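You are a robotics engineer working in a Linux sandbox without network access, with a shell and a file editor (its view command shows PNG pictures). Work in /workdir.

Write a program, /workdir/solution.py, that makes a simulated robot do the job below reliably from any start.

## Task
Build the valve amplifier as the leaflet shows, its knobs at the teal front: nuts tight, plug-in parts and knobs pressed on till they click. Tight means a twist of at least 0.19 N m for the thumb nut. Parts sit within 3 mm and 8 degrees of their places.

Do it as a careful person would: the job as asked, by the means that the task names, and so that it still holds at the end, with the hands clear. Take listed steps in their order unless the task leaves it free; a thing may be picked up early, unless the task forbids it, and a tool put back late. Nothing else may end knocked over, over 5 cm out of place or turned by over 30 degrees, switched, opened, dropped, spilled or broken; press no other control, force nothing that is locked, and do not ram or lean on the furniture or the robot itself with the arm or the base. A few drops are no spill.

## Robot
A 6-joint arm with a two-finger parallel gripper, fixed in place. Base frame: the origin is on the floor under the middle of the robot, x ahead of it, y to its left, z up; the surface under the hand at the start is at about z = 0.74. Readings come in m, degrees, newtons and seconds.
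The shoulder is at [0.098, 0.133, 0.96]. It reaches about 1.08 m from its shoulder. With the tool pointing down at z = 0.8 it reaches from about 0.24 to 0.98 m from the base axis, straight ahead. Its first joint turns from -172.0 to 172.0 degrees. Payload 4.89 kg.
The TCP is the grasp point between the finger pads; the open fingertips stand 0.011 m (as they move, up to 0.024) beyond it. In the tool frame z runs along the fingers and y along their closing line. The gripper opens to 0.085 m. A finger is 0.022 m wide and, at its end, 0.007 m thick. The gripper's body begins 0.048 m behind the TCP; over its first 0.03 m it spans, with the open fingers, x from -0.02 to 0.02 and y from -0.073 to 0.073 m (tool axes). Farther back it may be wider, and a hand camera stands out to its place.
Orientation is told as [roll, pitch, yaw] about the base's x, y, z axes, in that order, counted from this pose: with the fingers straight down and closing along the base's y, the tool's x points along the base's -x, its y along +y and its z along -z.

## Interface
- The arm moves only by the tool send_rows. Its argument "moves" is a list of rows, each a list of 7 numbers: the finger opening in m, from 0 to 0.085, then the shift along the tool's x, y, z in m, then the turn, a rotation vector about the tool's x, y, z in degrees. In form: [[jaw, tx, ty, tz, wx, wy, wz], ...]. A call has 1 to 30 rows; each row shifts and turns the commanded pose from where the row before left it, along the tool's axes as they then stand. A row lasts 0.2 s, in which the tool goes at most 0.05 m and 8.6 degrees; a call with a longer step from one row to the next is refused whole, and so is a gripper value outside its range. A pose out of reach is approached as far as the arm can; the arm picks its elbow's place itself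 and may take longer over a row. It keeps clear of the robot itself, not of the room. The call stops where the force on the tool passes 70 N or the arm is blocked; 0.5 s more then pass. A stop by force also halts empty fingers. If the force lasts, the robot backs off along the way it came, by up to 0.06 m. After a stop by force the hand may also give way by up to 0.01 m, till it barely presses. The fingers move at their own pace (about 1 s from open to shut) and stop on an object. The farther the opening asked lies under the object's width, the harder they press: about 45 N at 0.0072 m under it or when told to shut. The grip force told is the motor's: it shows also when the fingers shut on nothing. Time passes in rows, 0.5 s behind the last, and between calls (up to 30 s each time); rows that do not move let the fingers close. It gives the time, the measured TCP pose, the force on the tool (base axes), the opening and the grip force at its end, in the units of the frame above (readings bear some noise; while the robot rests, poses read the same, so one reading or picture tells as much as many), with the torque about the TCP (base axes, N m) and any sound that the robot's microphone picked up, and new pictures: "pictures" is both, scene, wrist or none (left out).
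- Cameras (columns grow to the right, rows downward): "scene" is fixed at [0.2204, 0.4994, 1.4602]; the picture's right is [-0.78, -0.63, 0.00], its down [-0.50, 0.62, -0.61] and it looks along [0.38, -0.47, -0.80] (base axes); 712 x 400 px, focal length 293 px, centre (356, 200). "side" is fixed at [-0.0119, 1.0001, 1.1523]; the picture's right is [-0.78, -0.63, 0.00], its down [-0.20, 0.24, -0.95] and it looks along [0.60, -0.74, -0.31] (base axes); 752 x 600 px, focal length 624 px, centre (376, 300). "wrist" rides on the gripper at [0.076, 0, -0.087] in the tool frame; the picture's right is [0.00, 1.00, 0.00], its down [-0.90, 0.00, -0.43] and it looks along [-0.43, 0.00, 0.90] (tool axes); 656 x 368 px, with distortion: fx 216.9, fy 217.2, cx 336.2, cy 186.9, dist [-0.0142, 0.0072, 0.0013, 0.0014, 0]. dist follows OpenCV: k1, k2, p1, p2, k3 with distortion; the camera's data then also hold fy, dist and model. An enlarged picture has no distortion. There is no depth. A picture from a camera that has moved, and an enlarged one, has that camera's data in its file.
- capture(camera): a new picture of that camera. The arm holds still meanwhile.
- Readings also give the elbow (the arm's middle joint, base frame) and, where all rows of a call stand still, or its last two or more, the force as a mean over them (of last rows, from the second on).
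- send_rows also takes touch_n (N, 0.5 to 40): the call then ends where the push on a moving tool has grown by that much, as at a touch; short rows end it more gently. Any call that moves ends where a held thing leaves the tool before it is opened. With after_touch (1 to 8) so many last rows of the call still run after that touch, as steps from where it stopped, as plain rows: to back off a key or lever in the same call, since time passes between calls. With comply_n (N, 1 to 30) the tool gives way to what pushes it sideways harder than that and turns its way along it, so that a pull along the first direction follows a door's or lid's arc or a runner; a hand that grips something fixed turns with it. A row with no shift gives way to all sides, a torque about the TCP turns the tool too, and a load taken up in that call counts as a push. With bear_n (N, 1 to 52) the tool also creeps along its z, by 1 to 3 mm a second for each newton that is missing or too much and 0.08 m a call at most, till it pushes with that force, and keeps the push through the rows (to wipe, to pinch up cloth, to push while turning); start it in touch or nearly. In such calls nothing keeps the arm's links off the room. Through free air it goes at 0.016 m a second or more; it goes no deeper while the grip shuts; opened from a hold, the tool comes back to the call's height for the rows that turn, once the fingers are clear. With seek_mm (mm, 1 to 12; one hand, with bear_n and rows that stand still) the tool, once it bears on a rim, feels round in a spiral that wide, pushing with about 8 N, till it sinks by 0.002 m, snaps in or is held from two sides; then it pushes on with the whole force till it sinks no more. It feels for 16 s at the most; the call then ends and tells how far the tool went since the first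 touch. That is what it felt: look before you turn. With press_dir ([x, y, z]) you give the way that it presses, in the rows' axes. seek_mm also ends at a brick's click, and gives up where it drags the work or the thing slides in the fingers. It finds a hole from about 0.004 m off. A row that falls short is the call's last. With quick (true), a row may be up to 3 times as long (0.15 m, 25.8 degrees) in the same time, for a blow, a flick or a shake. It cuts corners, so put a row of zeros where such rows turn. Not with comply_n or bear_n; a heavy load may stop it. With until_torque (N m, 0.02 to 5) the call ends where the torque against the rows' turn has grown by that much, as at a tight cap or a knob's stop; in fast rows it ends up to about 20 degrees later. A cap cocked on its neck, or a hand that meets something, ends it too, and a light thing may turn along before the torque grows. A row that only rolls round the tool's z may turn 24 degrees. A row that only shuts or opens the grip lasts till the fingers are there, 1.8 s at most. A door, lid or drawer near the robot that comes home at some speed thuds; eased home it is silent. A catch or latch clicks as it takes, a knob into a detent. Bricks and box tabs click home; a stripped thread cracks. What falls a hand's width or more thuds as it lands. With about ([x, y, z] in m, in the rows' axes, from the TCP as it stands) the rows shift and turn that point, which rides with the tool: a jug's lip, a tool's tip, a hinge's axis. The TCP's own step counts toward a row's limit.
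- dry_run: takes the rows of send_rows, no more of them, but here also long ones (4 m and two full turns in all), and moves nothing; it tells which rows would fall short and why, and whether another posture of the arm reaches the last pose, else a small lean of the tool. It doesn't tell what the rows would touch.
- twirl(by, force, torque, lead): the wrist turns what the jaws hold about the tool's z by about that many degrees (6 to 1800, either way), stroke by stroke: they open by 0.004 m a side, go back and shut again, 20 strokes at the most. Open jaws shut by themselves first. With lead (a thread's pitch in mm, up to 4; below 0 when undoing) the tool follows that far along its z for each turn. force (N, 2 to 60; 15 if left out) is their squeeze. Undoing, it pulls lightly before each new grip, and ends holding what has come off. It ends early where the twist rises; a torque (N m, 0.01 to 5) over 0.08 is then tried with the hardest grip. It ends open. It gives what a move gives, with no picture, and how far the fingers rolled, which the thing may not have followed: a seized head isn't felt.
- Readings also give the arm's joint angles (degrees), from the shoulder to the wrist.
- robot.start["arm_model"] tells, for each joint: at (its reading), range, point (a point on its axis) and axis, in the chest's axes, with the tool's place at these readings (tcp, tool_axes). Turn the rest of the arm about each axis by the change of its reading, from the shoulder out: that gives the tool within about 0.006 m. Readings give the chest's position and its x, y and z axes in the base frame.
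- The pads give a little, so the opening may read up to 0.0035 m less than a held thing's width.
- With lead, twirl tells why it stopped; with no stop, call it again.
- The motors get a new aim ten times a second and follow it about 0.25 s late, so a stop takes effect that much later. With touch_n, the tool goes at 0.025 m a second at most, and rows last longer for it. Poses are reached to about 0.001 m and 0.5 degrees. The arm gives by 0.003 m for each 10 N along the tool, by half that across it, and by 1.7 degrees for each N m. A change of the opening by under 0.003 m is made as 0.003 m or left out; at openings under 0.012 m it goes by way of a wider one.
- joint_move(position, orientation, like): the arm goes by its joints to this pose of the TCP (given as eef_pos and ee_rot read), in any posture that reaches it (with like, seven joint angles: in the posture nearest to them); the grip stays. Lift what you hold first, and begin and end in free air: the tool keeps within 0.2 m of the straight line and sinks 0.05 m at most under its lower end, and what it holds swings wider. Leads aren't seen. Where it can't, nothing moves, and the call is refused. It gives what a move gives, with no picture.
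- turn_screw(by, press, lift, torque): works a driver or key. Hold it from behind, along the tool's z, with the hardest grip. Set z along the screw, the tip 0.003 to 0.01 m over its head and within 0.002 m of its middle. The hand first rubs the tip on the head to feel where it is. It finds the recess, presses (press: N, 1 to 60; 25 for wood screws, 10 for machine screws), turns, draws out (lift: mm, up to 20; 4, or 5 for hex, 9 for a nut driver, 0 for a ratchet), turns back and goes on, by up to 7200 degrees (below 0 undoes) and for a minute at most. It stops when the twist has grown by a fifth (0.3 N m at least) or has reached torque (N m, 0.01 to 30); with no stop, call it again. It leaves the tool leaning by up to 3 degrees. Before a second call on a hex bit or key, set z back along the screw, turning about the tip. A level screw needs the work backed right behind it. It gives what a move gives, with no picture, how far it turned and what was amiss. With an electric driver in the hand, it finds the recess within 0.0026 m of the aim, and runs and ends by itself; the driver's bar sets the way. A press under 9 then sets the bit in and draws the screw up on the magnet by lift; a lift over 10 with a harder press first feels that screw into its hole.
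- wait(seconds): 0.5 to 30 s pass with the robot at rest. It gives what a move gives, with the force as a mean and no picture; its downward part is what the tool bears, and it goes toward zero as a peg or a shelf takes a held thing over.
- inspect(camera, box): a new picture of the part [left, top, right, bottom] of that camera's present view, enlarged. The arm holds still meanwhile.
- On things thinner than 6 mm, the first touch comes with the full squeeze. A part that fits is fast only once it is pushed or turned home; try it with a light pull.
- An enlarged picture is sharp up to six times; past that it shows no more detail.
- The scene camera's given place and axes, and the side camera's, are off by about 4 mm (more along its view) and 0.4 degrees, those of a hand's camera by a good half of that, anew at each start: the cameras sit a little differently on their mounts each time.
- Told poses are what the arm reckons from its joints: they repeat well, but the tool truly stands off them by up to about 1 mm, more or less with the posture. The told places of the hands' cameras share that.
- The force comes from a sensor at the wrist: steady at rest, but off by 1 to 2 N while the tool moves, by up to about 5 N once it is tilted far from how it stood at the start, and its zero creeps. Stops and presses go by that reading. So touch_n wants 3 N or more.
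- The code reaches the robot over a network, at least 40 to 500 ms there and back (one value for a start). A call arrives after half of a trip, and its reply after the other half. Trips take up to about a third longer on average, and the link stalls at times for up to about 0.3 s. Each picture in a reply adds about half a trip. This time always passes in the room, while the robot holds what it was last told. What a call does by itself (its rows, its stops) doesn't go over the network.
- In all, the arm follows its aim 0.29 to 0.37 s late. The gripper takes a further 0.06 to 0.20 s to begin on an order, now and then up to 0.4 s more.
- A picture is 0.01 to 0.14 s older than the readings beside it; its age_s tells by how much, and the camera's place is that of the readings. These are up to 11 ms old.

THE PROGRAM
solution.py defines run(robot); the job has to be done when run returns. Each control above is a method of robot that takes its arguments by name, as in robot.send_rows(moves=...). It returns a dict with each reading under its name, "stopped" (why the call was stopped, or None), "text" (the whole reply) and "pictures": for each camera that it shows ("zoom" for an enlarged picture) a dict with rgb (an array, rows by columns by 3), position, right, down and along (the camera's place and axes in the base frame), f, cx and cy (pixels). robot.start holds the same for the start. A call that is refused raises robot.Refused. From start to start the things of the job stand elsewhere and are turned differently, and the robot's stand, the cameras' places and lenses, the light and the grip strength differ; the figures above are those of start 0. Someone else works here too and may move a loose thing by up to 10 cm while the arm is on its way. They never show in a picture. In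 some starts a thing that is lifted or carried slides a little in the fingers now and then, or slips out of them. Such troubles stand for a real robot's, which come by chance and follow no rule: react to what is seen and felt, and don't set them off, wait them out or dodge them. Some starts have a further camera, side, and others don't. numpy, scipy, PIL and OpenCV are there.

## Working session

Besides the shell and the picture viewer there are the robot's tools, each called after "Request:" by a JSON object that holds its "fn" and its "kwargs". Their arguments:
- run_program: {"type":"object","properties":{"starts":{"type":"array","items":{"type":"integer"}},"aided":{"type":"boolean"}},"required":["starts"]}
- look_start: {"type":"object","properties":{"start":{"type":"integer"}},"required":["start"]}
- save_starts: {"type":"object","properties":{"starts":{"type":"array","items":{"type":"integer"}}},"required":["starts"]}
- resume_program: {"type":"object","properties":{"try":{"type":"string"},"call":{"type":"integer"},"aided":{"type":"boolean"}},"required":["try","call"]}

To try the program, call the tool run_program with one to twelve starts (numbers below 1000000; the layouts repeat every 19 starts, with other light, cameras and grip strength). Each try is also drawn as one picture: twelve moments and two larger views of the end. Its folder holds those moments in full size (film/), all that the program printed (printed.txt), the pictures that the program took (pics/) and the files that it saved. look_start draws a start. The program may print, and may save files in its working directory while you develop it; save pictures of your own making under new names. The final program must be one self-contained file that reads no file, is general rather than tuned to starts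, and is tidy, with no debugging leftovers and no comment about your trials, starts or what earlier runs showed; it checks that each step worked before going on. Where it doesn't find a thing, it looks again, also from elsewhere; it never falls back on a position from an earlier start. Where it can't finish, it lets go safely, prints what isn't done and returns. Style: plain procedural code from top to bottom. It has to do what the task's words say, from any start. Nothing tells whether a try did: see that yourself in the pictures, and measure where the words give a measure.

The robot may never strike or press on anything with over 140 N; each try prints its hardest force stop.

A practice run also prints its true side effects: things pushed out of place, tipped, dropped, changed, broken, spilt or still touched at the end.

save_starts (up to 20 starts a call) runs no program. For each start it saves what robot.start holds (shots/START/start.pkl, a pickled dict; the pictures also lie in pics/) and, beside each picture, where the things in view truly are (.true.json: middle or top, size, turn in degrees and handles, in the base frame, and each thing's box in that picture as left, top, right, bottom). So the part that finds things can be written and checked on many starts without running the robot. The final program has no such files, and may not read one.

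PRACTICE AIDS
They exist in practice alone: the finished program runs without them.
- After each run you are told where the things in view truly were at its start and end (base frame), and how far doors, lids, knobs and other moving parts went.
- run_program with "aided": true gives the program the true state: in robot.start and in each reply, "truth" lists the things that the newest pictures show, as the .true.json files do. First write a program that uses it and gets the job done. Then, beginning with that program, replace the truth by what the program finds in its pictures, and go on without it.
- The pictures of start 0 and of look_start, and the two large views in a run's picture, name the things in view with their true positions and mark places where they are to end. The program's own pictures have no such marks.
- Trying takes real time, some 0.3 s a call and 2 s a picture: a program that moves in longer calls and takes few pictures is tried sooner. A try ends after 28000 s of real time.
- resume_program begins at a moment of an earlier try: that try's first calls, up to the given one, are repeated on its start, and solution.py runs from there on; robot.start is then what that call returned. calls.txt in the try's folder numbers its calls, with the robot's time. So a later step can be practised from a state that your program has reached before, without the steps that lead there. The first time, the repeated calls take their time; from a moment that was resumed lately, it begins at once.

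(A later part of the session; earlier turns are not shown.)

```bash
cd /workdir; wc -l dev/*.py; cat dev/p1_motion.py dev/p2_shapes.py
```

```text
    51 dev/ba.py
    11 dev/build.py
    11 dev/chk.py
   171 dev/devlib.py
    16 dev/drops.py
    11 dev/ed.py
    26 dev/inject.py
    30 dev/lib0.py
    35 dev/m1.py
    11 dev/m2.py
    14 dev/m3.py
    27 dev/mock.py
    13 dev/mont.py
    11 dev/mont2.py
    48 dev/offline.py
    21 dev/orth.py
    60 dev/p0_debug.py
   192 dev/p1_motion.py
    81 dev/p2_shapes.py
   139 dev/p3_fit.py
    74 dev/p4_parts.py
   304 dev/p5_plan.py
   261 dev/p6_find.py
   515 dev/p7_job.py
    11 dev/pp.py
    21 dev/rv.py
    14 dev/shp.py
    19 dev/survey_collect.py
    18 dev/sv.py
  2216 total
import functools
import itertools

import cv2
import numpy as np
from scipy import ndimage
from scipy.spatial.transform import Rotation

MM = 0.001
UP = np.array([0.0, 0.0, 1.0])
DOWN = np.diag([-1.0, 1.0, -1.0, 1.0])
OPEN = 0.085

S = {}


class Trouble(Exception):
    """A step did not go as expected and has to start anew."""


# ---------------------------------------------------------------- poses

def pose(position=(0, 0, 0), turn=(0, 0, 0)):
    """A 4x4 pose from a position and a rotation vector in degrees."""
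    T = np.eye(4)
    T[:3, :3] = cv2.Rodrigues(np.radians(np.array(turn, float)))[0]
    T[:3, 3] = position
    return T


def turn_of(T):
    return Rotation.from_matrix(T[:3, :3]).as_rotvec(degrees=True)


def inv(T):
    return np.linalg.inv(T)


def apply(T, points):
    return np.asarray(points, float) @ T[:3, :3].T + T[:3, 3]


def at(T, position):
    T = T.copy()
    T[:3, 3] = position
    return T


def raised(T, height):
    return at(T, T[:3, 3] + height * UP)


def yawed(position, yaw):
    return pose(position, (0, 0, yaw))


def heading(vector):
    return np.degrees(np.arctan2(vector[1], vector[0]))


def wrap(angle):
    return (angle + 180) % 360 - 180


def unit(vector):
    return vector / np.linalg.norm(vector, axis=-1, keepdims=True)


def hand_pose(position, yaw, lean=0.0):
    """Fingers down, the camera looking towards yaw; a lean swings the fingertips that way."""
    return yawed(position, yaw) @ pose(turn=(0, -lean, 0)) @ DOWN


# ---------------------------------------------------------------- the arm

def learn_arm(start):
    model = start['arm_model']
    point = np.array(model['point']) + start['chest position']
    side = np.array(model['axis'][1])
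    flat = lambda v: np.linalg.norm(v - (v @ side) * side)
    S['shoulder'] = point[0]
    S['upper'], S['fore'] = flat(point[3] - point[1]), flat(point[4] - point[3])
    S['wrist'] = abs((point[6] - point[5]) @ model['axis'][5])
    S['offset'] = (point[6] - point[0]) @ side
    S['tool_length'] = (np.array(model['tcp']) - model['point'][5]) @ model['axis'][6]
    S['limits'] = np.array(model['range'])[[0, 1, 3, 4, 5, 6]]
    tool = np.eye(4)
    tool[:3, :3] = Rotation.from_matrix(np.array(start['chest axes']).T @ np.array(model['tool_axes']).T).as_matrix()
    tool[:3, 3] = start['eef_pos']
    S['mount'] = inv(tool) @ told_camera(start['pictures']['wrist'])
    S['aim'], S['lens'] = tool, start['pictures']['wrist']


def solve_arm(T):
    """Joint angles for a tool pose and the points that the forearm and wrist pass through, or None."""
    z = T[:3, 2]
    centre = T[:3, 3] - S['tool_length'] * z - S['shoulder']
    radius = np.hypot(*centre[:2])
    if radius < S['offset'] + 0.1:
        return None
    q1 = np.arctan2(centre[1], centre[0]) - np.arcsin(S['offset'] / radius)
    out, side = np.array([np.cos(q1), np.sin(q1), 0]), np.array([-np.sin(q1), np.cos(q1), 0])
    link = unit(np.cross(z, side))
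    wrist = centre - S['wrist'] * link
    a, b, u, v = S['upper'], S['fore'], wrist @ out, wrist[2]
    bend = (u * u + v * v - a * a - b * b) / (2 * a * b)
    if not -0.85 < bend < 0.975:
        return None
    q3 = np.arccos(bend)
    q2 = np.arctan2(u, v) - np.arctan2(b * np.sin(q3), a + b * bend)
    q = np.degrees([q1, q2, q3, q2 + q3 + np.arctan2(link[2], link @ out), np.arccos(side @ z),
                    np.arctan2(link @ T[:3, 1], -link @ T[:3, 0])])
    if np.any(q < S['limits'][:, 0] + 4) or np.any(q > S['limits'][:, 1] - 4) or abs(q[4] - 90) > 62:
        return None
    elbow, end = a * (np.sin(q2) * out + np.cos(q2) * UP), u * out + v * UP
    chain = np.array([end + k * (elbow - end) for k in (0.45, 0.3, 0.15, 0)] + [(end + wrist) / 2, wrist, centre, centre + 0.07 * z])
    near_stand = (np.hypot(chain[:, 0], chain[:, 1]) < 0.29) & (chain[:, 2] < -0.03)
    near_mast = not -104 < q[0] < np.interp(q[1], (-20, -10, 0), (28, 80, 110))
    return None if near_stand.any() or near_mast else (q, chain + S['shoulder'])


def note(reply):
    """Keep the newest readings."""
    if 'eef_pos' in reply:
        S['reply'] = reply
        S['tool'] = np.eye(4)
        S['tool'][:3, :3] = Rotation.from_euler('xyz', reply['ee_rot'], degrees=True).as_matrix() @ DOWN[:3, :3]
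        S['tool'][:3, 3] = reply['eef_pos']
        S['clicked'] = S.get('clicked') or any(word in str(reply.get('heard')) for word in ('snap', 'click'))
    return reply


def send(poses, jaw=None, **options):
    """Drive through the poses, one row for each, and keep track of the commanded pose."""
    S['jaw'] = S['jaw'] if jaw is None else float(np.clip(jaw, 0, OPEN))
    way = [S['aim']] + poses
    steps = [inv(A) @ B for A, B in zip(way, poses)]
    rows = [[S['jaw'], *np.round(step[:3, 3], 6).tolist(), *np.round(turn_of(step), 4).tolist()] for step in steps]
    for first in range(0, len(rows), 30):
        reply = note(S['robot'].send_rows(moves=rows[first:first + 30], **options))
        if reply['stopped'] or 'out of reach' in reply['text']:
            break
    aim = way[-1]
    if reply['stopped'] or 'bear_n' in options:
        along = unit(way[-1][:3, 3] - way[0][:3, 3] + 1e-9 * aim[:3, 2])
        aim = at(aim, aim[:3, 3] + along * (along @ (S['tool'] - aim)[:3, 3]))
    miss = inv(aim) @ S['tool']
    if 'seek_mm' in options or np.linalg.norm(miss[:3, 3]) > 1.3 * MM or np.linalg.norm(turn_of(miss)) > 0.8:
        S['aim'] = S['tool']
    else:
        S['aim'] = aim @ pose(0.25 * miss[:3, 3], 0.25 * turn_of(miss))
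    return reply


def between(A, B, step=0.04, turn=7.5):
    """Poses on the straight way from A to B."""
    rotation = turn_of(inv(A) @ B)
    shift = B[:3, 3] - A[:3, 3]
    n = int(max(1, np.ceil(np.linalg.norm(shift) / step), np.ceil(np.linalg.norm(rotation) / turn)))
    return [at(A @ pose(turn=rotation * k / n), A[:3, 3] + shift * k / n) for k in range(1, n + 1)]


def sweep(A, B, step=0.045):
    """Poses on an arc about the robot from A to B, turning the way that the wrist allows, or None."""
    ends = solve_arm(A), solve_arm(B)
    if ends[1] is None:
        return None
    a, b = A[:3, 3] - S['shoulder'], B[:3, 3] - S['shoulder']
    swing = wrap(heading(b) - heading(a))
    change = B[:3, :3] @ A[:3, :3].T
    spin = np.degrees(np.arctan2(change[1, 0] - change[0, 1], change[0, 0] + change[1, 1]))
    if ends[0] is not None:
        spin += 360 * np.round(((ends[1][0] - ends[0][0]) @ [1, 0, 0, 0, 0, -1] - spin) / 360)
    rest = turn_of(inv(A) @ yawed((0, 0, 0), -spin) @ B)
    ra, rb = np.hypot(*a[:2]), np.hypot(*b[:2])
    length = np.linalg.norm([max(ra, rb) * np.radians(swing), rb - ra, b[2] - a[2]])
    n = int(max(1, np.ceil(length / step), np.ceil((abs(spin) + np.linalg.norm(rest)) / 8.3)))
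    poses = []
    for t in np.arange(1, n + 1) / n:
        angle, radius = np.radians(heading(a) + t * swing), ra + t * (rb - ra)
        place = S['shoulder'] + [radius * np.cos(angle), radius * np.sin(angle), a[2] + t * (b[2] - a[2])]
        poses.append(at(yawed((0, 0, 0), t * spin) @ A @ pose(turn=t * rest), place))
    return poses


# ---------------------------------------------------------------- cameras

def told_camera(picture):
    T = np.eye(4)
    T[:3, :3] = Rotation.from_matrix(np.array([picture['right'], picture['down'], picture['along']]).T).as_matrix()
    T[:3, 3] = picture['position']
    return T


# ---------------------------------------------------------------- shapes
# A shape is an array of upright prisms: round or not, x, y, bottom, top, half width, half depth.
# A prism without height is an outline drawn on a face.

def box(x, y, bottom, top, width, depth):
    return [0, x * MM, y * MM, bottom * MM, top * MM, width * MM / 2, depth * MM / 2]


def rod(x, y, bottom, top, diameter):
    return [1] + box(x, y, bottom, top, diameter, diameter)[1:]


def edges(shape, spacing, eye=None):
    """Points on the edges of a shape and their directions; a rod's sides are its contours from the eye."""
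    points, ways = [], []
    for is_round, x, y, bottom, top, a, b in shape:
        if is_round:
            n = max(12, int(2 * np.pi * a / spacing))
            angle = np.arange(n) * 2 * np.pi / n
            rim, way = a * np.c_[np.cos(angle), np.sin(angle)], np.c_[-np.sin(angle), np.cos(angle)]
            if eye is None:
                posts = rim[::max(1, n // 8)]
            else:
                angle = np.arctan2(eye[1] - y, eye[0] - x) + np.arccos(min(1, a / np.hypot(eye[0] - x, eye[1] - y))) * np.array([-1, 1])
                posts = a * np.c_[np.cos(angle), np.sin(angle)]
        else:
            posts = np.array([[-a, -b], [a, -b], [a, b], [-a, b]])
            sides = np.roll(posts, -1, 0) - posts
            counts = np.maximum(2, (np.abs(sides).max(1) / spacing).astype(int))
            rim = np.vstack([p + np.outer((np.arange(n) + 0.5) / n, s) for p, s, n in zip(posts, sides, counts)])
            way = np.repeat(unit(sides), counts, 0)
        for z in {bottom, top}:
            points.append(np.c_[rim + (x, y), np.full(len(rim), z)])
            ways.append(np.c_[way, np.zeros(len(rim))])
        levels = np.linspace(bottom, top, int((top - bottom) / spacing) + 2)
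        levels = levels if eye is None else levels[1:-1]
        points.append(np.c_[np.tile(posts + (x, y), (len(levels), 1)), np.repeat(levels, len(posts))])
        ways.append(np.tile(UP, (len(levels) * len(posts), 1)))
    return np.vstack(points), np.vstack(ways)


def distance(shape, points):
    """How far each point is outside the shape."""
    is_round, x, y, bottom, top, a, b = shape.T[:, :, None]
    u, v = np.abs(points[:, 0] - x), np.abs(points[:, 1] - y)
    u, v = np.where(is_round, np.hypot(u, v), u) - a, np.where(is_round, -1, v - b)
    w = np.maximum(bottom - points[:, 2], points[:, 2] - top)
    outside = np.sqrt(np.maximum(u, 0) ** 2 + np.maximum(v, 0) ** 2 + np.maximum(w, 0) ** 2)
    return (outside + np.minimum(np.maximum(np.maximum(u, v), w), 0)).min(0)


def hidden(shape, points, eye, margin=-0.2 * MM):
    """Which points the shape, grown by the margin, hides from the eye."""
    is_round, x, y, bottom, top, a, b = shape[shape[:, 4] - shape[:, 3] > -2 * margin].T[:, :, None]
    ray = eye - points + 1e-9
    u, v = points[:, 0] - x, points[:, 1] - y
    enter, leave = 0.0, 1.0
    for low, high, k in ((-a - u, a - u, 0), (-b - v, b - v, 1), (bottom - points[:, 2], top - points[:, 2], 2)):
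        one, other = (low - margin) / ray[:, k], (high + margin) / ray[:, k]
        enter, leave = np.maximum(enter, np.minimum(one, other)), np.minimum(leave, np.maximum(one, other))
    t = np.clip(-(u * ray[:, 0] + v * ray[:, 1]) / (ray[:, 0] ** 2 + ray[:, 1] ** 2), enter, leave)
    through = np.hypot(u + t * ray[:, 0], v + t * ray[:, 1]) < a + margin
    return ((enter < leave) & (through | (is_round == 0))).any(0)


def fingertip(opening):
    """How far the fingertips stand beyond the grasp point."""
    return np.sqrt(0.0575 ** 2 - (opening / 2 - 0.0055) ** 2) - 0.033


def hand_shape(opening):
    """The gripper in the tool frame, pads first."""
    tip, gap = fingertip(opening) / MM, opening / MM / 2
    fingers = [box(0, side * (gap + thick / 2), tip - start, tip - end, wide, thick)
               for wide, thick, start, end in ((22, 7, 38, 0), (15, 14, 38, 6), (22, 21, 38, 26), (28, 34, 58, 38))
               for side in (-1, 1)]
    return np.array(fingers + [box(0, 0, -60, -47, 36, 2 * min(gap + 46, 76)), box(0, 0, -95, -60, 40, 2 * min(gap + 56, 74)),
                               rod(0, 0, -175, -100, 84), box(-43, 0, -119, -81, 25, 35), box(81, 0, -115, -81, 35, 32),
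                               box(50, 0, -126, -100, 30, 14)])
```

```bash
cd /workdir; cat dev/p3_fit.py dev/p4_parts.py
```

```text
# ---------------------------------------------------------------- fitting shapes to pictures

def camera_of(view):
    return view['told'] @ S['twist'] if view['on_hand'] else view['told']


def project(view, points):
    """Pixels and depths of points in the base frame."""
    local = apply(inv(camera_of(view)), points)
    depth = np.maximum(local[..., 2:], 1e-3)
    return local[..., :2] / depth * view['f'] + view['centre'], depth[..., 0]


def locate(view, pixels, height):
    """The points at this height that the pixels show."""
    camera = camera_of(view)
    flat = (np.asarray(pixels, float) - view['centre']) / view['f']
    ray = np.concatenate([flat, np.ones_like(flat[..., :1])], -1) @ camera[:3, :3].T
    return camera[:3, 3] + ray * (height - camera[2, 3]) / np.minimum(ray[..., 2:], -1e-3)


def sample(image, pixels):
    pixels = np.asarray(pixels, np.float32)
    grid = pixels if pixels.ndim == 3 else pixels[None]
    return cv2.remap(image, grid, None, cv2.INTER_LINEAR, borderMode=cv2.BORDER_REPLICATE).reshape(pixels.shape[:-1] + image.shape[2:])


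def in_sight(view, points, others=(), border=3):
    """Which points are inside the picture and hidden neither by the hand nor by the other things."""
    pixels, depth = project(view, points)
    seen = (depth > 0.02) & np.all((pixels > border) & (pixels < np.array(view['rgb'].shape[1::-1]) - 1 - border), 1)
    eye = camera_of(view)[:3, 3]
    for shape, T in [(hand_shape(view['opening'])[:10], view['tool']), *others]:
        seen[seen] = ~hidden(shape, apply(inv(T), points[seen]), apply(inv(T), eye), 0.6 * MM)
    return seen


def visible_edges(shape, T, view, others=(), pixels_apart=5):
    eye = apply(inv(T), camera_of(view)[:3, 3])
    points, ways = edges(shape, pixels_apart * np.linalg.norm(eye) / view['f'], eye)
    keep = ~hidden(shape, points, eye) & in_sight(view, apply(T, points), others)
    return points[keep], ways[keep]


def normals(view, points, ways):
    """The directions in the picture that cross edges at these points."""
    return unit(project(view, points + 1e-4 * ways)[0] - project(view, points)[0] + 1e-9)[:, ::-1] * (1, -1)


def find_edges(view, points, ways, reach):
    """For each edge point the nearest clear edge of the picture: its normal, offset and strength."""
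    pixels, normal = project(view, points)[0], normals(view, points, ways)
    along = normal[:, ::-1] * (-1, 1)
    steps = np.arange(-np.ceil(2 * reach) - 2, np.ceil(2 * reach) + 2.1, 0.5)
    line = pixels[:, None] + steps[:, None] * normal[:, None]
    profile = sum(sample(view['smooth'], line + k * along[:, None]) for k in (-2, 0, 2)) / 3
    slope = np.linalg.norm(profile[:, 2:] - profile[:, :-2], axis=2)
    before, here, after = slope[:, :-2], slope[:, 1:-1], slope[:, 2:]
    strength = np.where((here >= before) & (here > after), here ** 2 / (here ** 2 + (2.5 * view['grain']) ** 2), 0)
    offset = steps[2:-2] + 0.25 * (before - after) / np.minimum(before - 2 * here + after, -1e-6)
    best = (np.arange(len(points)), (strength * here ** 0.25 * np.exp(-0.5 * (steps[2:-2] / reach) ** 2)).argmax(1))
    return normal, np.where(strength[best] > 0, offset[best], 99), strength[best]


def slide_onto_edges(shape, T, views, reach, others):
    """From a grid of level shifts and turns, the pose in which a shape's edges best meet those of the pictures."""
    steps = np.linspace(-reach, reach, 2 * int(reach / (0.5 * MM)) + 1)
    shifts = np.array(list(itertools.product(steps, steps, [0])))
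    middle = pose(apply(T, outline(shape.tobytes())[1]))
    turned = [middle @ yawed((0, 0, 0), yaw) @ inv(middle) @ T for yaw in np.linspace(-9, 9, 7)]
    merit = np.tile(-0.03 * np.linalg.norm(shifts, axis=1) / reach, (len(turned), 1))
    for view in views:
        points, ways = visible_edges(shape, T, view, others)
        points, ways = points[::len(points) // 150 + 1], ways[::len(points) // 150 + 1]
        for row, U in zip(merit, turned if len(points) else []):
            pixels, depth = project(view, apply(U, points) + shifts[:, None])
            across = normals(view, apply(U, points), ways @ U[:3, :3].T) * max(1, 0.35 * MM * view['f'] / depth.mean())
            contrast = ((sample(view['smooth'], pixels + across) - sample(view['smooth'], pixels - across)) ** 2).sum(2)
            row += (contrast / (contrast + (8 * view['grain']) ** 2)).mean(1)
    turn, shift = np.unravel_index(merit.argmax(), merit.shape)
    return pose(shifts[shift]) @ turned[turn]


def fit(shape, T, views, slack, reach=3 * MM, others=(), pivot=None, calibrate=False):
    """Move a shape till its edges lie on those of the pictures. Gives the pose and the share of edges found.

    slack tells how far it may go along (mm) and about (degrees) the axes of the pivot, which else is level and
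    lies in its middle. With calibrate, the hand camera's place on its mount is corrected too.
    """
    pivot = inv(T) @ (pose(apply(T, outline(shape.tobytes())[1])) if pivot is None else pivot)
    prior = np.diag((np.r_[slack, np.zeros(6)] + 1e-4) ** -2.0)
    if calibrate:
        prior[6:, 6:] = S['certainty']
    scale = np.tile(np.repeat([MM, np.pi / 180], 3), 2)
    moved, score = np.zeros(12), 0.0
    for shrink in (1, 1, 0.7, 0.5, 0.35, 0.25, 0.15, 0.1, 0, 0, 0):
        if shrink in (1, 0.25):
            seen = [visible_edges(shape, T, view, others) for view in views]
        lhs, rhs, found = prior.copy(), -prior @ moved, []
        for view, (points, ways) in zip(views, seen):
            if len(points) < 8:
                continue
            local_from_shape = inv(camera_of(view)) @ T
            local = apply(local_from_shape, points)
            width = max(1.0, shrink * reach * view['f'] / np.median(local[:, 2]))
            normal, offset, strength = find_edges(view, apply(T, points), ways @ T[:3, :3].T, width)
            push = np.c_[normal, -(normal * local[:, :2]).sum(1) / local[:, 2]] * view['f'] / local[:, 2:]
            own = push @ (local_from_shape @ pivot)[:3, :3]
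            jacobian = np.c_[own, np.cross(apply(inv(pivot), points), own), -push, -np.cross(local, push)] * scale
            weight = strength * np.maximum(0, 1 - (offset / (2 * width)) ** 2) ** 2 / (4 * width ** 2)
            lhs += jacobian.T @ (jacobian * weight[:, None])
            rhs += jacobian.T @ (weight * offset)
            found.append(strength * (np.abs(offset) < 1.3))
        if not found:
            return T, 0.0
        step = np.linalg.solve(lhs, rhs)
        moved += step
        T = T @ pivot @ pose(step[:3] * MM, step[3:6]) @ inv(pivot)
        if calibrate:
            S['twist'] = S['twist'] @ pose(step[6:9] * MM, step[9:])
        score = np.concatenate(found).mean()
    if calibrate:
        S['certainty'] = np.linalg.inv(np.linalg.inv(lhs)[6:, 6:])
    return T, score


def make_view(picture, on_hand):
    """A picture without distortion, with what fitting needs."""
    rgb = picture['rgb']
    if 'dist' in picture:
        lens = lambda fy: np.array([[picture['f'], 0, picture['cx']], [0, fy, picture['cy']], [0, 0, 1]])
        rgb = cv2.undistort(rgb, lens(picture['fy']), np.array(picture['dist']), None, lens(picture['f']))
    smooth = cv2.GaussianBlur(np.sqrt(rgb.astype(np.float32) + 10), (0, 0), 0.8)
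    told = told_camera(picture)
    return {'rgb': rgb, 'smooth': smooth, 'grain': np.median(np.linalg.norm(np.diff(smooth, axis=1), axis=2)) + 0.02,
            'f': picture['f'], 'centre': np.array([picture['cx'], picture['cy']]), 'told': told, 'on_hand': on_hand,
            'tool': told @ inv(S['mount']) if on_hand else S['tool'], 'opening': S['reply']['width']}


# ---------------------------------------------------------------- the kit (mm; the front is towards -y)

STUDS = [(-81, -48), (81, -48), (-81, 48), (81, 48)]
SHAFTS = [(-36, -39), (0, -39), (36, -39)]
SOCKETS = [(-25, -1), (25, -1)]
CANS = [(-50, 33), (50, 33)]
FRAMES = {'transformer': (0, 37, 42, 30), 'relay': (-65, -9, 20, 27), 'regulator': (65, -9, 16, 30)}

SHAPE = {kind: np.array(prisms) for kind, prisms in {
    'chassis': [box(0, 0, 0, 16.2, 188.3, 122.5), box(0, -63.2, 1.5, 10.5, 190, 3.2)]
               + [rod(x, y, *size) for x, y in STUDS for size in ((16.2, 22.5, 10), (22.5, 69.7, 5.7), (71, 71, 4))],
    'board': [box(0, 0, -1.7, -0.3, 179.6, 115.6)]
             + [rod(x, y, 0, 0, 8.2) for x, y in STUDS]
             + [rod(x, y, *size) for x, y in CANS for size in ((0, 5, 27.6), (5, 5, 22.8))]
             + [box(x, y, low, 5, w + rim, d + rim) for x, y, w, d in FRAMES.values() for low, rim in ((0, 5.6), (5, 0.8))]
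             + [rod(x, y, *size) for x, y in SOCKETS for size in ((0, 21, 26.8), (21, 21, 23))]
             + [box(x, y, 0, 9.5, 16, 16) for x, y in SHAFTS]
             + [rod(x, y, *size) for x, y in SHAFTS for size in ((9.5, 48.3, 6), (49.5, 49.5, 4.2))],
    'plate': [box(0, 0, -3, -0.25, 189.65, 123.8), box(0, 31.6, 0, 18, 55, 15.4), box(0, -59, 0, 0, 186, 3.2)]
             + [rod(x, y, 0, 0, size) for places, size in ((STUDS, 7.4), (SHAFTS, 9), (SOCKETS, 26)) for x, y in places],
    'capacitor': [rod(0, 0, 0, 28.1, 21.7), rod(0, 0, 18.5, 21.5, 21.95)],
    'transformer': [box(0, 0, 0.8, 27.7, 41.1, 29.1), box(0, -0.2, 28.5, 28.5, 34, 22)],
    'regulator': [box(0, 0, 0.2, 8.9, 15.6, 29.6), box(0, 0, 9, 29, 4, 28.4)]
                 + [box(0, y, 9, 29, 15.8, 1.4) for y in np.linspace(-14.2, 14.2, 8)],
    'relay': [box(0, 0, 0.3, 25.7, 19.4, 26.6)],
    'sleeve': [rod(0, 0, 0.4, 34, 15), rod(0, 0, 34, 34, 6.8)],
    'nut': [rod(0, 0, 4.2, 13.6, 24.4), rod(0, 0, 13.6, 13.6, 6.8)],
    'knob': [rod(0, 0, 1.2, 15.4, 21), rod(0, 0, 16.6, 16.6, 18.6)],
    'valve': [rod(0, 0, 17, 54, 22), rod(0, 0, 44, 48, 19)],
    'holder': [box(0, 0, 0.6, 21.5, 89.6, 35.6), rod(-27, 0, 21.5, 21.5, 23.3), rod(27, 0, 21.5, 21.5, 23.3)]
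              + [rod(x, 0, *size) for x in (-27, 27) for size in ((22, 59, 22), (49, 53, 19))],
    'leaflet': [box(0, 153.5, -2, 0, 429, 307)],
    'hem': [box(0, 0, 0, 12, 424, 10)],
    'rest': [box(-50, 0, 0, 15, 14, 92), box(50, 0, 0, 15, 14, 92), box(0, 0, 0, 15, 90, 18)],
}.items()}
SOLID = {kind: shape[shape[:, 4] > shape[:, 3]] for kind, shape in SHAPE.items()}
SOLID.update({kind: np.array([prism]) for kind, prism in {
    'capacitor': rod(0, 0, 0, 28.5, 22), 'transformer': box(0, 0, 0, 28, 42, 30), 'regulator': box(0, 0, 0, 29, 16, 30),
    'relay': box(0, 0, 0, 26, 20, 27), 'sleeve': rod(0, 0, 0, 34, 15), 'nut': rod(0, 0, 0, 13.6, 24.4),
    'knob': rod(0, 0, 0, 16.5, 21), 'valve': rod(0, 0, 0, 68, 22), 'holder': box(0, 0, 0, 21.5, 90, 36)}.items()})

COUNT = {'chassis': 1, 'board': 1, 'plate': 1, 'holder': 1, 'capacitor': 2, 'transformer': 1, 'regulator': 1, 'relay': 1,
         'sleeve': 4, 'nut': 4, 'knob': 3, 'valve': 2}
BIG = ('chassis', 'board', 'plate')
UPRIGHT, ON_SIDE, ON_END, UPSIDE_DOWN = (0, 0, 0), (0, 90, 0), (90, 0, 0), (180, 0, 0)
# The ways in which a part may rest, the likeliest first.
ATTITUDES = {kind: [UPRIGHT] for kind in COUNT} | {
    'capacitor': [ON_SIDE, UPRIGHT], 'transformer': [UPRIGHT, ON_SIDE], 'regulator': [ON_SIDE, UPRIGHT],
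    'relay': [ON_SIDE, UPRIGHT], 'sleeve': [UPRIGHT, ON_SIDE], 'nut': [UPRIGHT, UPSIDE_DOWN, ON_SIDE],
    'knob': [UPRIGHT, UPSIDE_DOWN, ON_SIDE], 'valve': [ON_SIDE, UPRIGHT]}
BLOCKS = ('transformer', 'regulator', 'relay')
ROUND = ('capacitor', 'sleeve', 'nut', 'knob', 'valve')

# Where a part is held: x, y and height of the fingertips, and its widths along x and y there.
GRIP = {
    'board': [(x, y, tip, 26.8, 26.8) for x, y in SOCKETS for tip in (7, 12)] + [(*SHAFTS[k], 27, 6, 6) for k in (0, 2)],
    'plate': [(0, 32, 3, 56, 16)],
    'capacitor': [(0, 0, 12, 22, 22)], 'transformer': [(0, 0, 11, 42, 30)], 'regulator': [(0, 0, 15, 16, 28.5)],
    'relay': [(0, 0, 13, 20, 27)], 'sleeve': [(0, 0, 17, 15, 15)], 'nut': [(0, 0, 3.5, 24.4, 24.4)],
    'knob': [(0, 0, 4, 21, 21)], 'valve': [(0, 0, 40, 22, 22)],
}

# The leaflet's steps: each part and its seat on the chassis.
STEPS = ([('board', 0, 0, 25)] + [('capacitor', x, y, 25) for x, y in CANS]
         + [(kind, *FRAMES[kind][:2], 25) for kind in BLOCKS]
         + [('sleeve', x, y, 25) for x, y in STUDS] + [('plate', 0, 0, 62)] + [('nut', x, y, 61) for x, y in STUDS]
         + [('valve', x, y, 25) for x, y in SOCKETS] + [('knob', x, y, 63) for x, y in SHAFTS])
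CLICKING = ('capacitor', 'transformer', 'regulator', 'relay', 'valve', 'knob')
# How high above its seat a part is brought, and below what height it has surely entered.
FITS = {'board': (62, 2.5), 'capacitor': (40, 4.3), 'transformer': (40, 4), 'regulator': (40, 4), 'relay': (40, 4),
        'sleeve': (60, 3), 'plate': (30, 2.5), 'nut': (25, 11), 'valve': (52, 8), 'knob': (30, 7)}
NUT_TORQUE = 0.26
```

```bash
cd /workdir; cat dev/p5_plan.py
```

```text
# ---------------------------------------------------------------- keeping clear

@functools.lru_cache(500)
def outline(key):
    """Points on the edges of a shape, the middle of these and their greatest distance from it."""
    points = edges(np.frombuffer(key).reshape(-1, 7), 4 * MM)[0]
    middle = (points.min(0) + points.max(0)) / 2
    return points, middle, np.linalg.norm(points - middle, axis=1).max()


def gap(shape, T, others):
    """The least distance from a shape to the others, up to 30 mm."""
    points, middle, radius = outline(shape.tobytes())
    least, back = 30 * MM, inv(T)
    for other, U in others:
        theirs, centre, size = outline(other.tobytes())
        relative = back @ U
        if distance(shape, apply(relative, [centre]))[0] < size + least:
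            mine = apply(inv(relative), points)
            mine = mine[np.linalg.norm(mine - centre, axis=1) < size + least]
            least = min(least, distance(shape, apply(relative, theirs)).min(), distance(other, mine).min(initial=1))
    return least


def lowest(shape, T):
    """How high the lowest point of a shape is above the table."""
    return apply(T, outline(shape.tobytes())[0])[:, 2].min() - S['table']


def standing(*left_out):
    """All that stands on the table."""
    return [(SOLID[t['kind']], t['T']) for t in S['things'] if all(t is not o for o in left_out)] + S['clutter'] + S['rests']


def arm_room(T, others):
    """The room round the forearm and wrist; below zero where the pose can't be taken."""
    arm = solve_arm(T)
    if arm is None:
        return -1.0
    return min([(arm[1][:, 2] - S['table']).min()] + [distance(shape, apply(inv(U), arm[1])).min() for shape, U in others]) - 0.085


def room(T, opening, others):
    """The room round the hand and arm in a pose."""
    links = arm_room(T, others)
    if links < 0:
        return links
    hand = hand_shape(round(opening, 4))
    return min(links, lowest(hand[2:], T) - 2 * MM, gap(hand[:6], T, others), gap(hand[6:], T, others) - 4 * MM)


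def moving_bodies():
    """The hand and what it holds, in the tool frame."""
    if S['held'] is None:
        return [(hand_shape(OPEN), np.eye(4))]
    return [(hand_shape(round(S['width'], 3)), np.eye(4)), (SOLID[S['held']['kind']], S['grip'])]


def route(A, B):
    """Poses that rise from A, swing over everything and come down to B, or None."""
    bodies, others = moving_bodies(), standing(S['held'])
    near = np.linalg.norm((A - B)[:2, 3]) < 0.02 and np.linalg.norm(turn_of(inv(A) @ B)) < 10
    for height in (0.0, 0.05, 0.07, 0.1, 0.14, 0.2, 0.3)[0 if near else 1 if S['held'] else 3:]:
        ends = [raised(T, max(0, height - min(lowest(shape, T @ G) for shape, G in bodies))) for T in (A, B)]
        way = sweep(*ends)
        if way is None or any(arm_room(P, others) < -0.01 for P in way):
            continue
        checked = [P for one, other in zip([ends[0]] + way, way) for P in between(one, other, 0.02, 10)]
        if all(min(gap(shape, P @ G, others), lowest(shape, P @ G)) > (0.003 if near else 0.015) for P in checked for shape, G in bodies):
            return between(A, ends[0]) + way + between(ends[1], B)
    return None


def move(poses, jaw=None, **options):
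    """Drive through the poses; it is trouble if the part in the hand is lost or something is in the way."""
    reply = send(poses, None if S['held'] else jaw, **options)
    if S['held'] and (reply['width'] < max(S['width'] - 5 * MM, S['width'] / 3) or 'left the tool' in str(reply['stopped'])):
        thing, S['held'] = S['held'], None
        thing['T'] = S['tool'] @ S['grip']
        send([S['aim']], S['width'] + 8 * MM)
        forget(thing)
        raise Trouble(f"the {thing['kind']} slipped out of the fingers")
    if reply['stopped'] and not options:
        raise Trouble('the move was stopped: ' + reply['stopped'])
    return reply


def arrived(T):
    return np.linalg.norm((S['tool'] - T)[:3, 3]) < 4 * MM


def detour(A, B):
    """A route by way of a pose nearer to the robot, or None."""
    for radius, height in ((0.55, 0.25), (0.65, 0.3)):
        outward = heading(A[:3, 3] + B[:3, 3] - 2 * S['shoulder'])
        via = hand_pose(apply(yawed((*S['shoulder'][:2], S['table']), outward), (radius, 0, height)), outward)
        if (first := route(A, via)) and (second := route(via, B)):
            return first + second
    return None


def travel(goal, jaw=None):
    """Go to a pose over the top of things."""
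    way = route(S['aim'], goal) or detour(S['aim'], goal)
    if way is None:
        raise Trouble('there is no free way')
    move(way, jaw)
    if not arrived(goal):
        raise Trouble('the arm fell short of its aim')


def forget(thing):
    """The thing is no longer where it was thought to be."""
    S['things'] = [other for other in S['things'] if other is not thing]
    S['lost'][thing['kind']] = middle_of(thing['kind'], thing['T'])
    S['refuted'].append(thing)


# ---------------------------------------------------------------- looking

def look(point, size):
    """An enlarged wrist picture of what lies within size of a point."""
    lens = S['lens']
    local = apply(inv(S['tool'] @ S['mount'] @ S['twist']), point)
    middle = local[:2] / local[2] * lens['f'] + (lens['cx'], lens['cy'])
    frame = np.array(lens['rgb'].shape[1::-1])
    half = np.minimum(max(45, size * lens['f'] / local[2]), frame / 2)
    middle = np.clip(middle, half, frame - half)
    reply = S['robot'].inspect(camera='wrist', box=[int(v) for v in (*(middle - half), *(middle + half))])
    S['looks'] += 1
    change = inv(S['tool'] @ S['mount']) @ told_camera(reply['pictures']['zoom'])
    S['mount'] = S['mount'] @ pose(change[:3, 3] / S['looks'], turn_of(change) / S['looks'])
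    return make_view(reply['pictures']['zoom'], True)


def look_at(thing, margin=15 * MM):
    points, middle, radius = outline(SOLID[thing['kind']].tobytes())
    return look(apply(thing['T'], middle), radius + margin)


def viewpoint(point, yaw, lean, height, slant=20):
    """The hand's pose that puts the camera this high above a point, which then lies slant degrees off the tool's z."""
    T = hand_pose((0, 0, 0), yaw, lean)
    ray = T[:3, :3] @ (-np.sin(np.radians(slant)), 0, np.cos(np.radians(slant)))
    return at(T, point + ray * height / ray[2] - (T @ S['mount'])[:3, 3])


def go_to_see(point, poses, others):
    """Go to the first of the poses that can be taken and from which the point is in sight."""
    for T in poses:
        eye = (T @ S['mount'])[:3, 3]
        blocked = any(hidden(shape, apply(inv(U), point[None]), apply(inv(U), eye))[0] for shape, U in others)
        if not blocked and room(T, OPEN, standing()) > 8 * MM and (way := route(S['aim'], T)):
            move(way, OPEN)
            if arrived(T):
                return True
    return False


def views_of(thing, turns, height, margin=15 * MM):
    """Pictures of a thing with the hand turned in these ways, as far as the arm can get there."""
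    point, views = middle_of(thing['kind'], thing['T']), []
    outward = heading(point - S['shoulder'])
    for turn, lean in turns:
        poses = [viewpoint(point, outward + turn, lean, height), viewpoint(point, outward + turn / 2, 15, height + 0.04),
                 viewpoint(point, outward + turn / 6, 30, height), viewpoint(point, outward + turn / 10, 45, height)]
        if go_to_see(point, poses, [] if thing['seat'] is not None else standing(thing)):
            views.append(look_at(thing, margin))
    if not views:
        raise Trouble(f"no view of the {thing['kind']} is within reach")
    return views


# ---------------------------------------------------------------- choosing grasps

LEAST_ROOM = 1.5 * MM
SPARE = 10 * MM


def upright(T):
    return T[2, 2] > 0.9


def squared_up(T):
    """The turn that lays a part on the face on which it lies most nearly."""
    axis = np.abs(T[2, :3]).argmax()
    return {0: (0, -90 * np.sign(T[2, 0]), 0), 1: (90 * np.sign(T[2, 1]), 0, 0), 2: UPRIGHT if T[2, 2] > 0 else UPSIDE_DOWN}[axis]


def grasps(kind, T, leans):
    """Ways to hold a part as it lies: the hand's pose in the part's frame and the width."""
    for x, y, tip, *widths in GRIP[kind]:
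        top = SOLID[kind][:, 4].max()
        if upright(T):
            angles = range(0, 360, 15 if kind in ROUND else 10 if kind == 'board' else 90)
            ways = [(yawed((0, 0, 0), a)[:3, 0], widths[a // 90 % 2]) for a in angles]
            up, point = UP, np.array([x, y, tip + 7]) * MM
        else:
            up, point = np.round(pose(turn=squared_up(T))[2, :3]), np.array([0, 0, top / 2])
            sizes = (*np.multiply(widths, MM), top)
            ways = [(sign * np.eye(3)[k], sizes[k] / MM) for k in range(3) for sign in (-1, 1) if up[k] == 0]
        for (closing, width), lean in itertools.product(ways, leans):
            G = np.eye(4)
            G[:3, :3] = np.array([np.cross(up, closing), closing, -up]).T
            G = at(G, point) @ pose(turn=(0, lean, 0)) @ pose((0, 0, 7 * MM - fingertip(width * MM)))
            yield G, width * MM


def clear_of_floor(kind, G, width, *attitudes):
    """Shift a grasp so that the pads stay above what the part rests on, in each attitude."""
    pads = apply(G, outline(hand_shape(round(width, 4))[:2].tobytes())[0])
    solid = outline(SOLID[kind].tobytes())[0]
    for T in attitudes:
        up = np.round(pose(turn=squared_up(T))[2, :3])
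        floor = 0 if up[2] == 1 else (solid @ up).min()
        G = at(G, G[:3, 3] + up * max(0, floor + 2.5 * MM - (pads @ up).min()))
    return G


def roomy_grasps(thing, T, goal, leans):
    """The grasps with room for the hand, for a part that lies at T and is to end the same way up as the goal."""
    kind, others = thing['kind'], standing(thing)
    for G, width in grasps(kind, T, leans):
        G = clear_of_floor(kind, G, width, T, goal)
        if abs((goal @ G)[2, 1]) < 0.2 and (goal @ G)[2, 2] < -0.5 and solve_arm(raised(T @ G, 0.1)):
            own = gap(hand_shape(round(width + SPARE, 4)), T @ G, [(SOLID[kind], T)]) if kind in BIG else 1
            if own > LEAST_ROOM and (free := min(room(T @ G, width + SPARE, others), 2 * own)) > LEAST_ROOM:
                yield G, width, free


def turning(T):
    """How far the wrist is turned from its middle in a pose, from 0 to 1."""
    return abs(wrap(heading(T[:3, 1]) - 90 - heading(T[:3, 3] - S['shoulder']))) / 180


def plan(thing, goals, leans):
    """The best grasp that takes a part to one of the goals, which come with a cost each: grasp, width and goal."""
    T, others, options = thing['T'], standing(thing), []
    for G, width, free in roomy_grasps(thing, T, goals[0][0], leans) if goals else []:
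        effort = 12 * MM / free + 20 * width + 200 * (T @ G)[2, 3] + S['doubt'] * S['dice'].random() + 0.2 * turning(T @ G)
        options += [(cost + effort + 8 * (2 + (T @ G)[2, 2] + (goal @ G)[2, 2]) + 0.2 * turning(goal @ G), G, width, goal)
                    for goal, cost in goals]
    best, rooms = (np.inf,), {}
    for cost, G, width, goal in sorted(options, key=lambda option: option[0]):
        if cost + 0.4 > best[0]:
            break
        key = np.round(goal @ G + 1e-6, 3).tobytes(), width
        if key not in rooms:
            rooms[key] = room(goal @ G, width + 4 * MM, others) if solve_arm(raised(goal @ G, 0.09)) else -1
        if rooms[key] > LEAST_ROOM and cost + 12 * MM / rooms[key] < best[0]:
            best = cost + 12 * MM / rooms[key], G, width, goal
    return best[1:] or None


def free_poses(thing, turn, near, step=20):
    """Poses on the bare table, well within reach, in which a thing can rest turned so; each with a cost."""
    kind, others = thing['kind'], standing(thing)
    corner, bare = S['bare']
    need = 0.07 if kind in BIG else 0.04
    spots = np.argwhere(bare[::8, ::8] > need) * 8 * CELL + corner
    spots = np.c_[spots, np.full(len(spots), S['table'])]
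    clear = np.min([distance(shape, apply(inv(U), spots + 0.01 * UP)) for shape, U in others], 0)
    radius = np.linalg.norm((spots - S['shoulder'])[:, :2], axis=1)
    costs = 4 * np.linalg.norm(spots - near, axis=1) + 0.04 / np.clip(clear - need + 0.02, 0.01, 0.08) + 3 * np.abs(radius - 0.6)
    rest, rim = resting(kind, turn), outline(SOLID[kind][:1].tobytes())[0]
    goals, taken = [], []
    for k in np.argsort(costs):
        if clear[k] > need and 0.36 < radius[k] < 0.86 and all(np.linalg.norm(spots[k] - spot) > 0.06 for spot in taken):
            poses = [yawed(spots[k], yaw) @ rest for yaw in range(0, 360, step)]
            if kind in BIG:
                on_table = lambda T: ndimage.map_coordinates(bare, ((apply(T, rim)[:, :2] - corner) / CELL).T, order=0).min() > 0
                poses = [T for T in poses if on_table(T) and gap(SOLID[kind], T, others) > 8 * MM]
            cost = costs[k] + S['doubt'] * S['dice'].random()
            goals += [(T, cost) for T in poses]
            taken += [spots[k]] if poses else []
        if len(taken) == 12:
            break
    return goals


def next_move(thing, seat):
    """Grasp, width, goal and whether that is the seat; if not, it is a pose on the table that brings the part nearer to it."""
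    kind, T = thing['kind'], thing['T']
    slight, tipping = (-15, 15, -23, 23, -30, 30), (-55, -45, -35, 35, 45, 55)
    any_lean = (0, *slight, -37, 37, -45, 45)
    on_table = lambda turn, step=20: free_poses(thing, turn, (T[:3, 3] + seat[:3, 3]) / 2, step)
    if upright(T):
        turns = range(0, 360, 15) if kind in ROUND else (0, 180) if kind == 'regulator' else (0,)
        seats = [(seat @ yawed((0, 0, 0), turn), 0) for turn in turns]
        direct = plan(thing, seats, (0, *slight) if kind in BIG else (0,))
        aside = None if direct else plan(thing, on_table(UPRIGHT), any_lean)
        direct = direct or (None if aside else plan(thing, seats, any_lean))
    elif squared_up(T) == UPSIDE_DOWN:
        direct, aside = None, (plan(thing, on_table(ON_SIDE), tipping) or plan(thing, on_table(ON_END), tipping)
                               or plan(thing, on_table(UPSIDE_DOWN), any_lean))
    else:
        direct, aside = None, plan(thing, on_table(UPRIGHT), tipping)
        if not aside:
            inward = [(goal, cost) for goal, cost in on_table(squared_up(T), 30) if goal[:3, 2] @ unit(S['shoulder'] - goal[:3, 3]) > 0]
            aside = plan(thing, [(goal, cost) for goal, cost in inward if any(
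                free > 6 * MM for _, _, free in roomy_grasps(thing, goal, seat, (-45, 45)))], any_lean)
    return (*direct, True) if direct else (*aside, False) if aside else None
```

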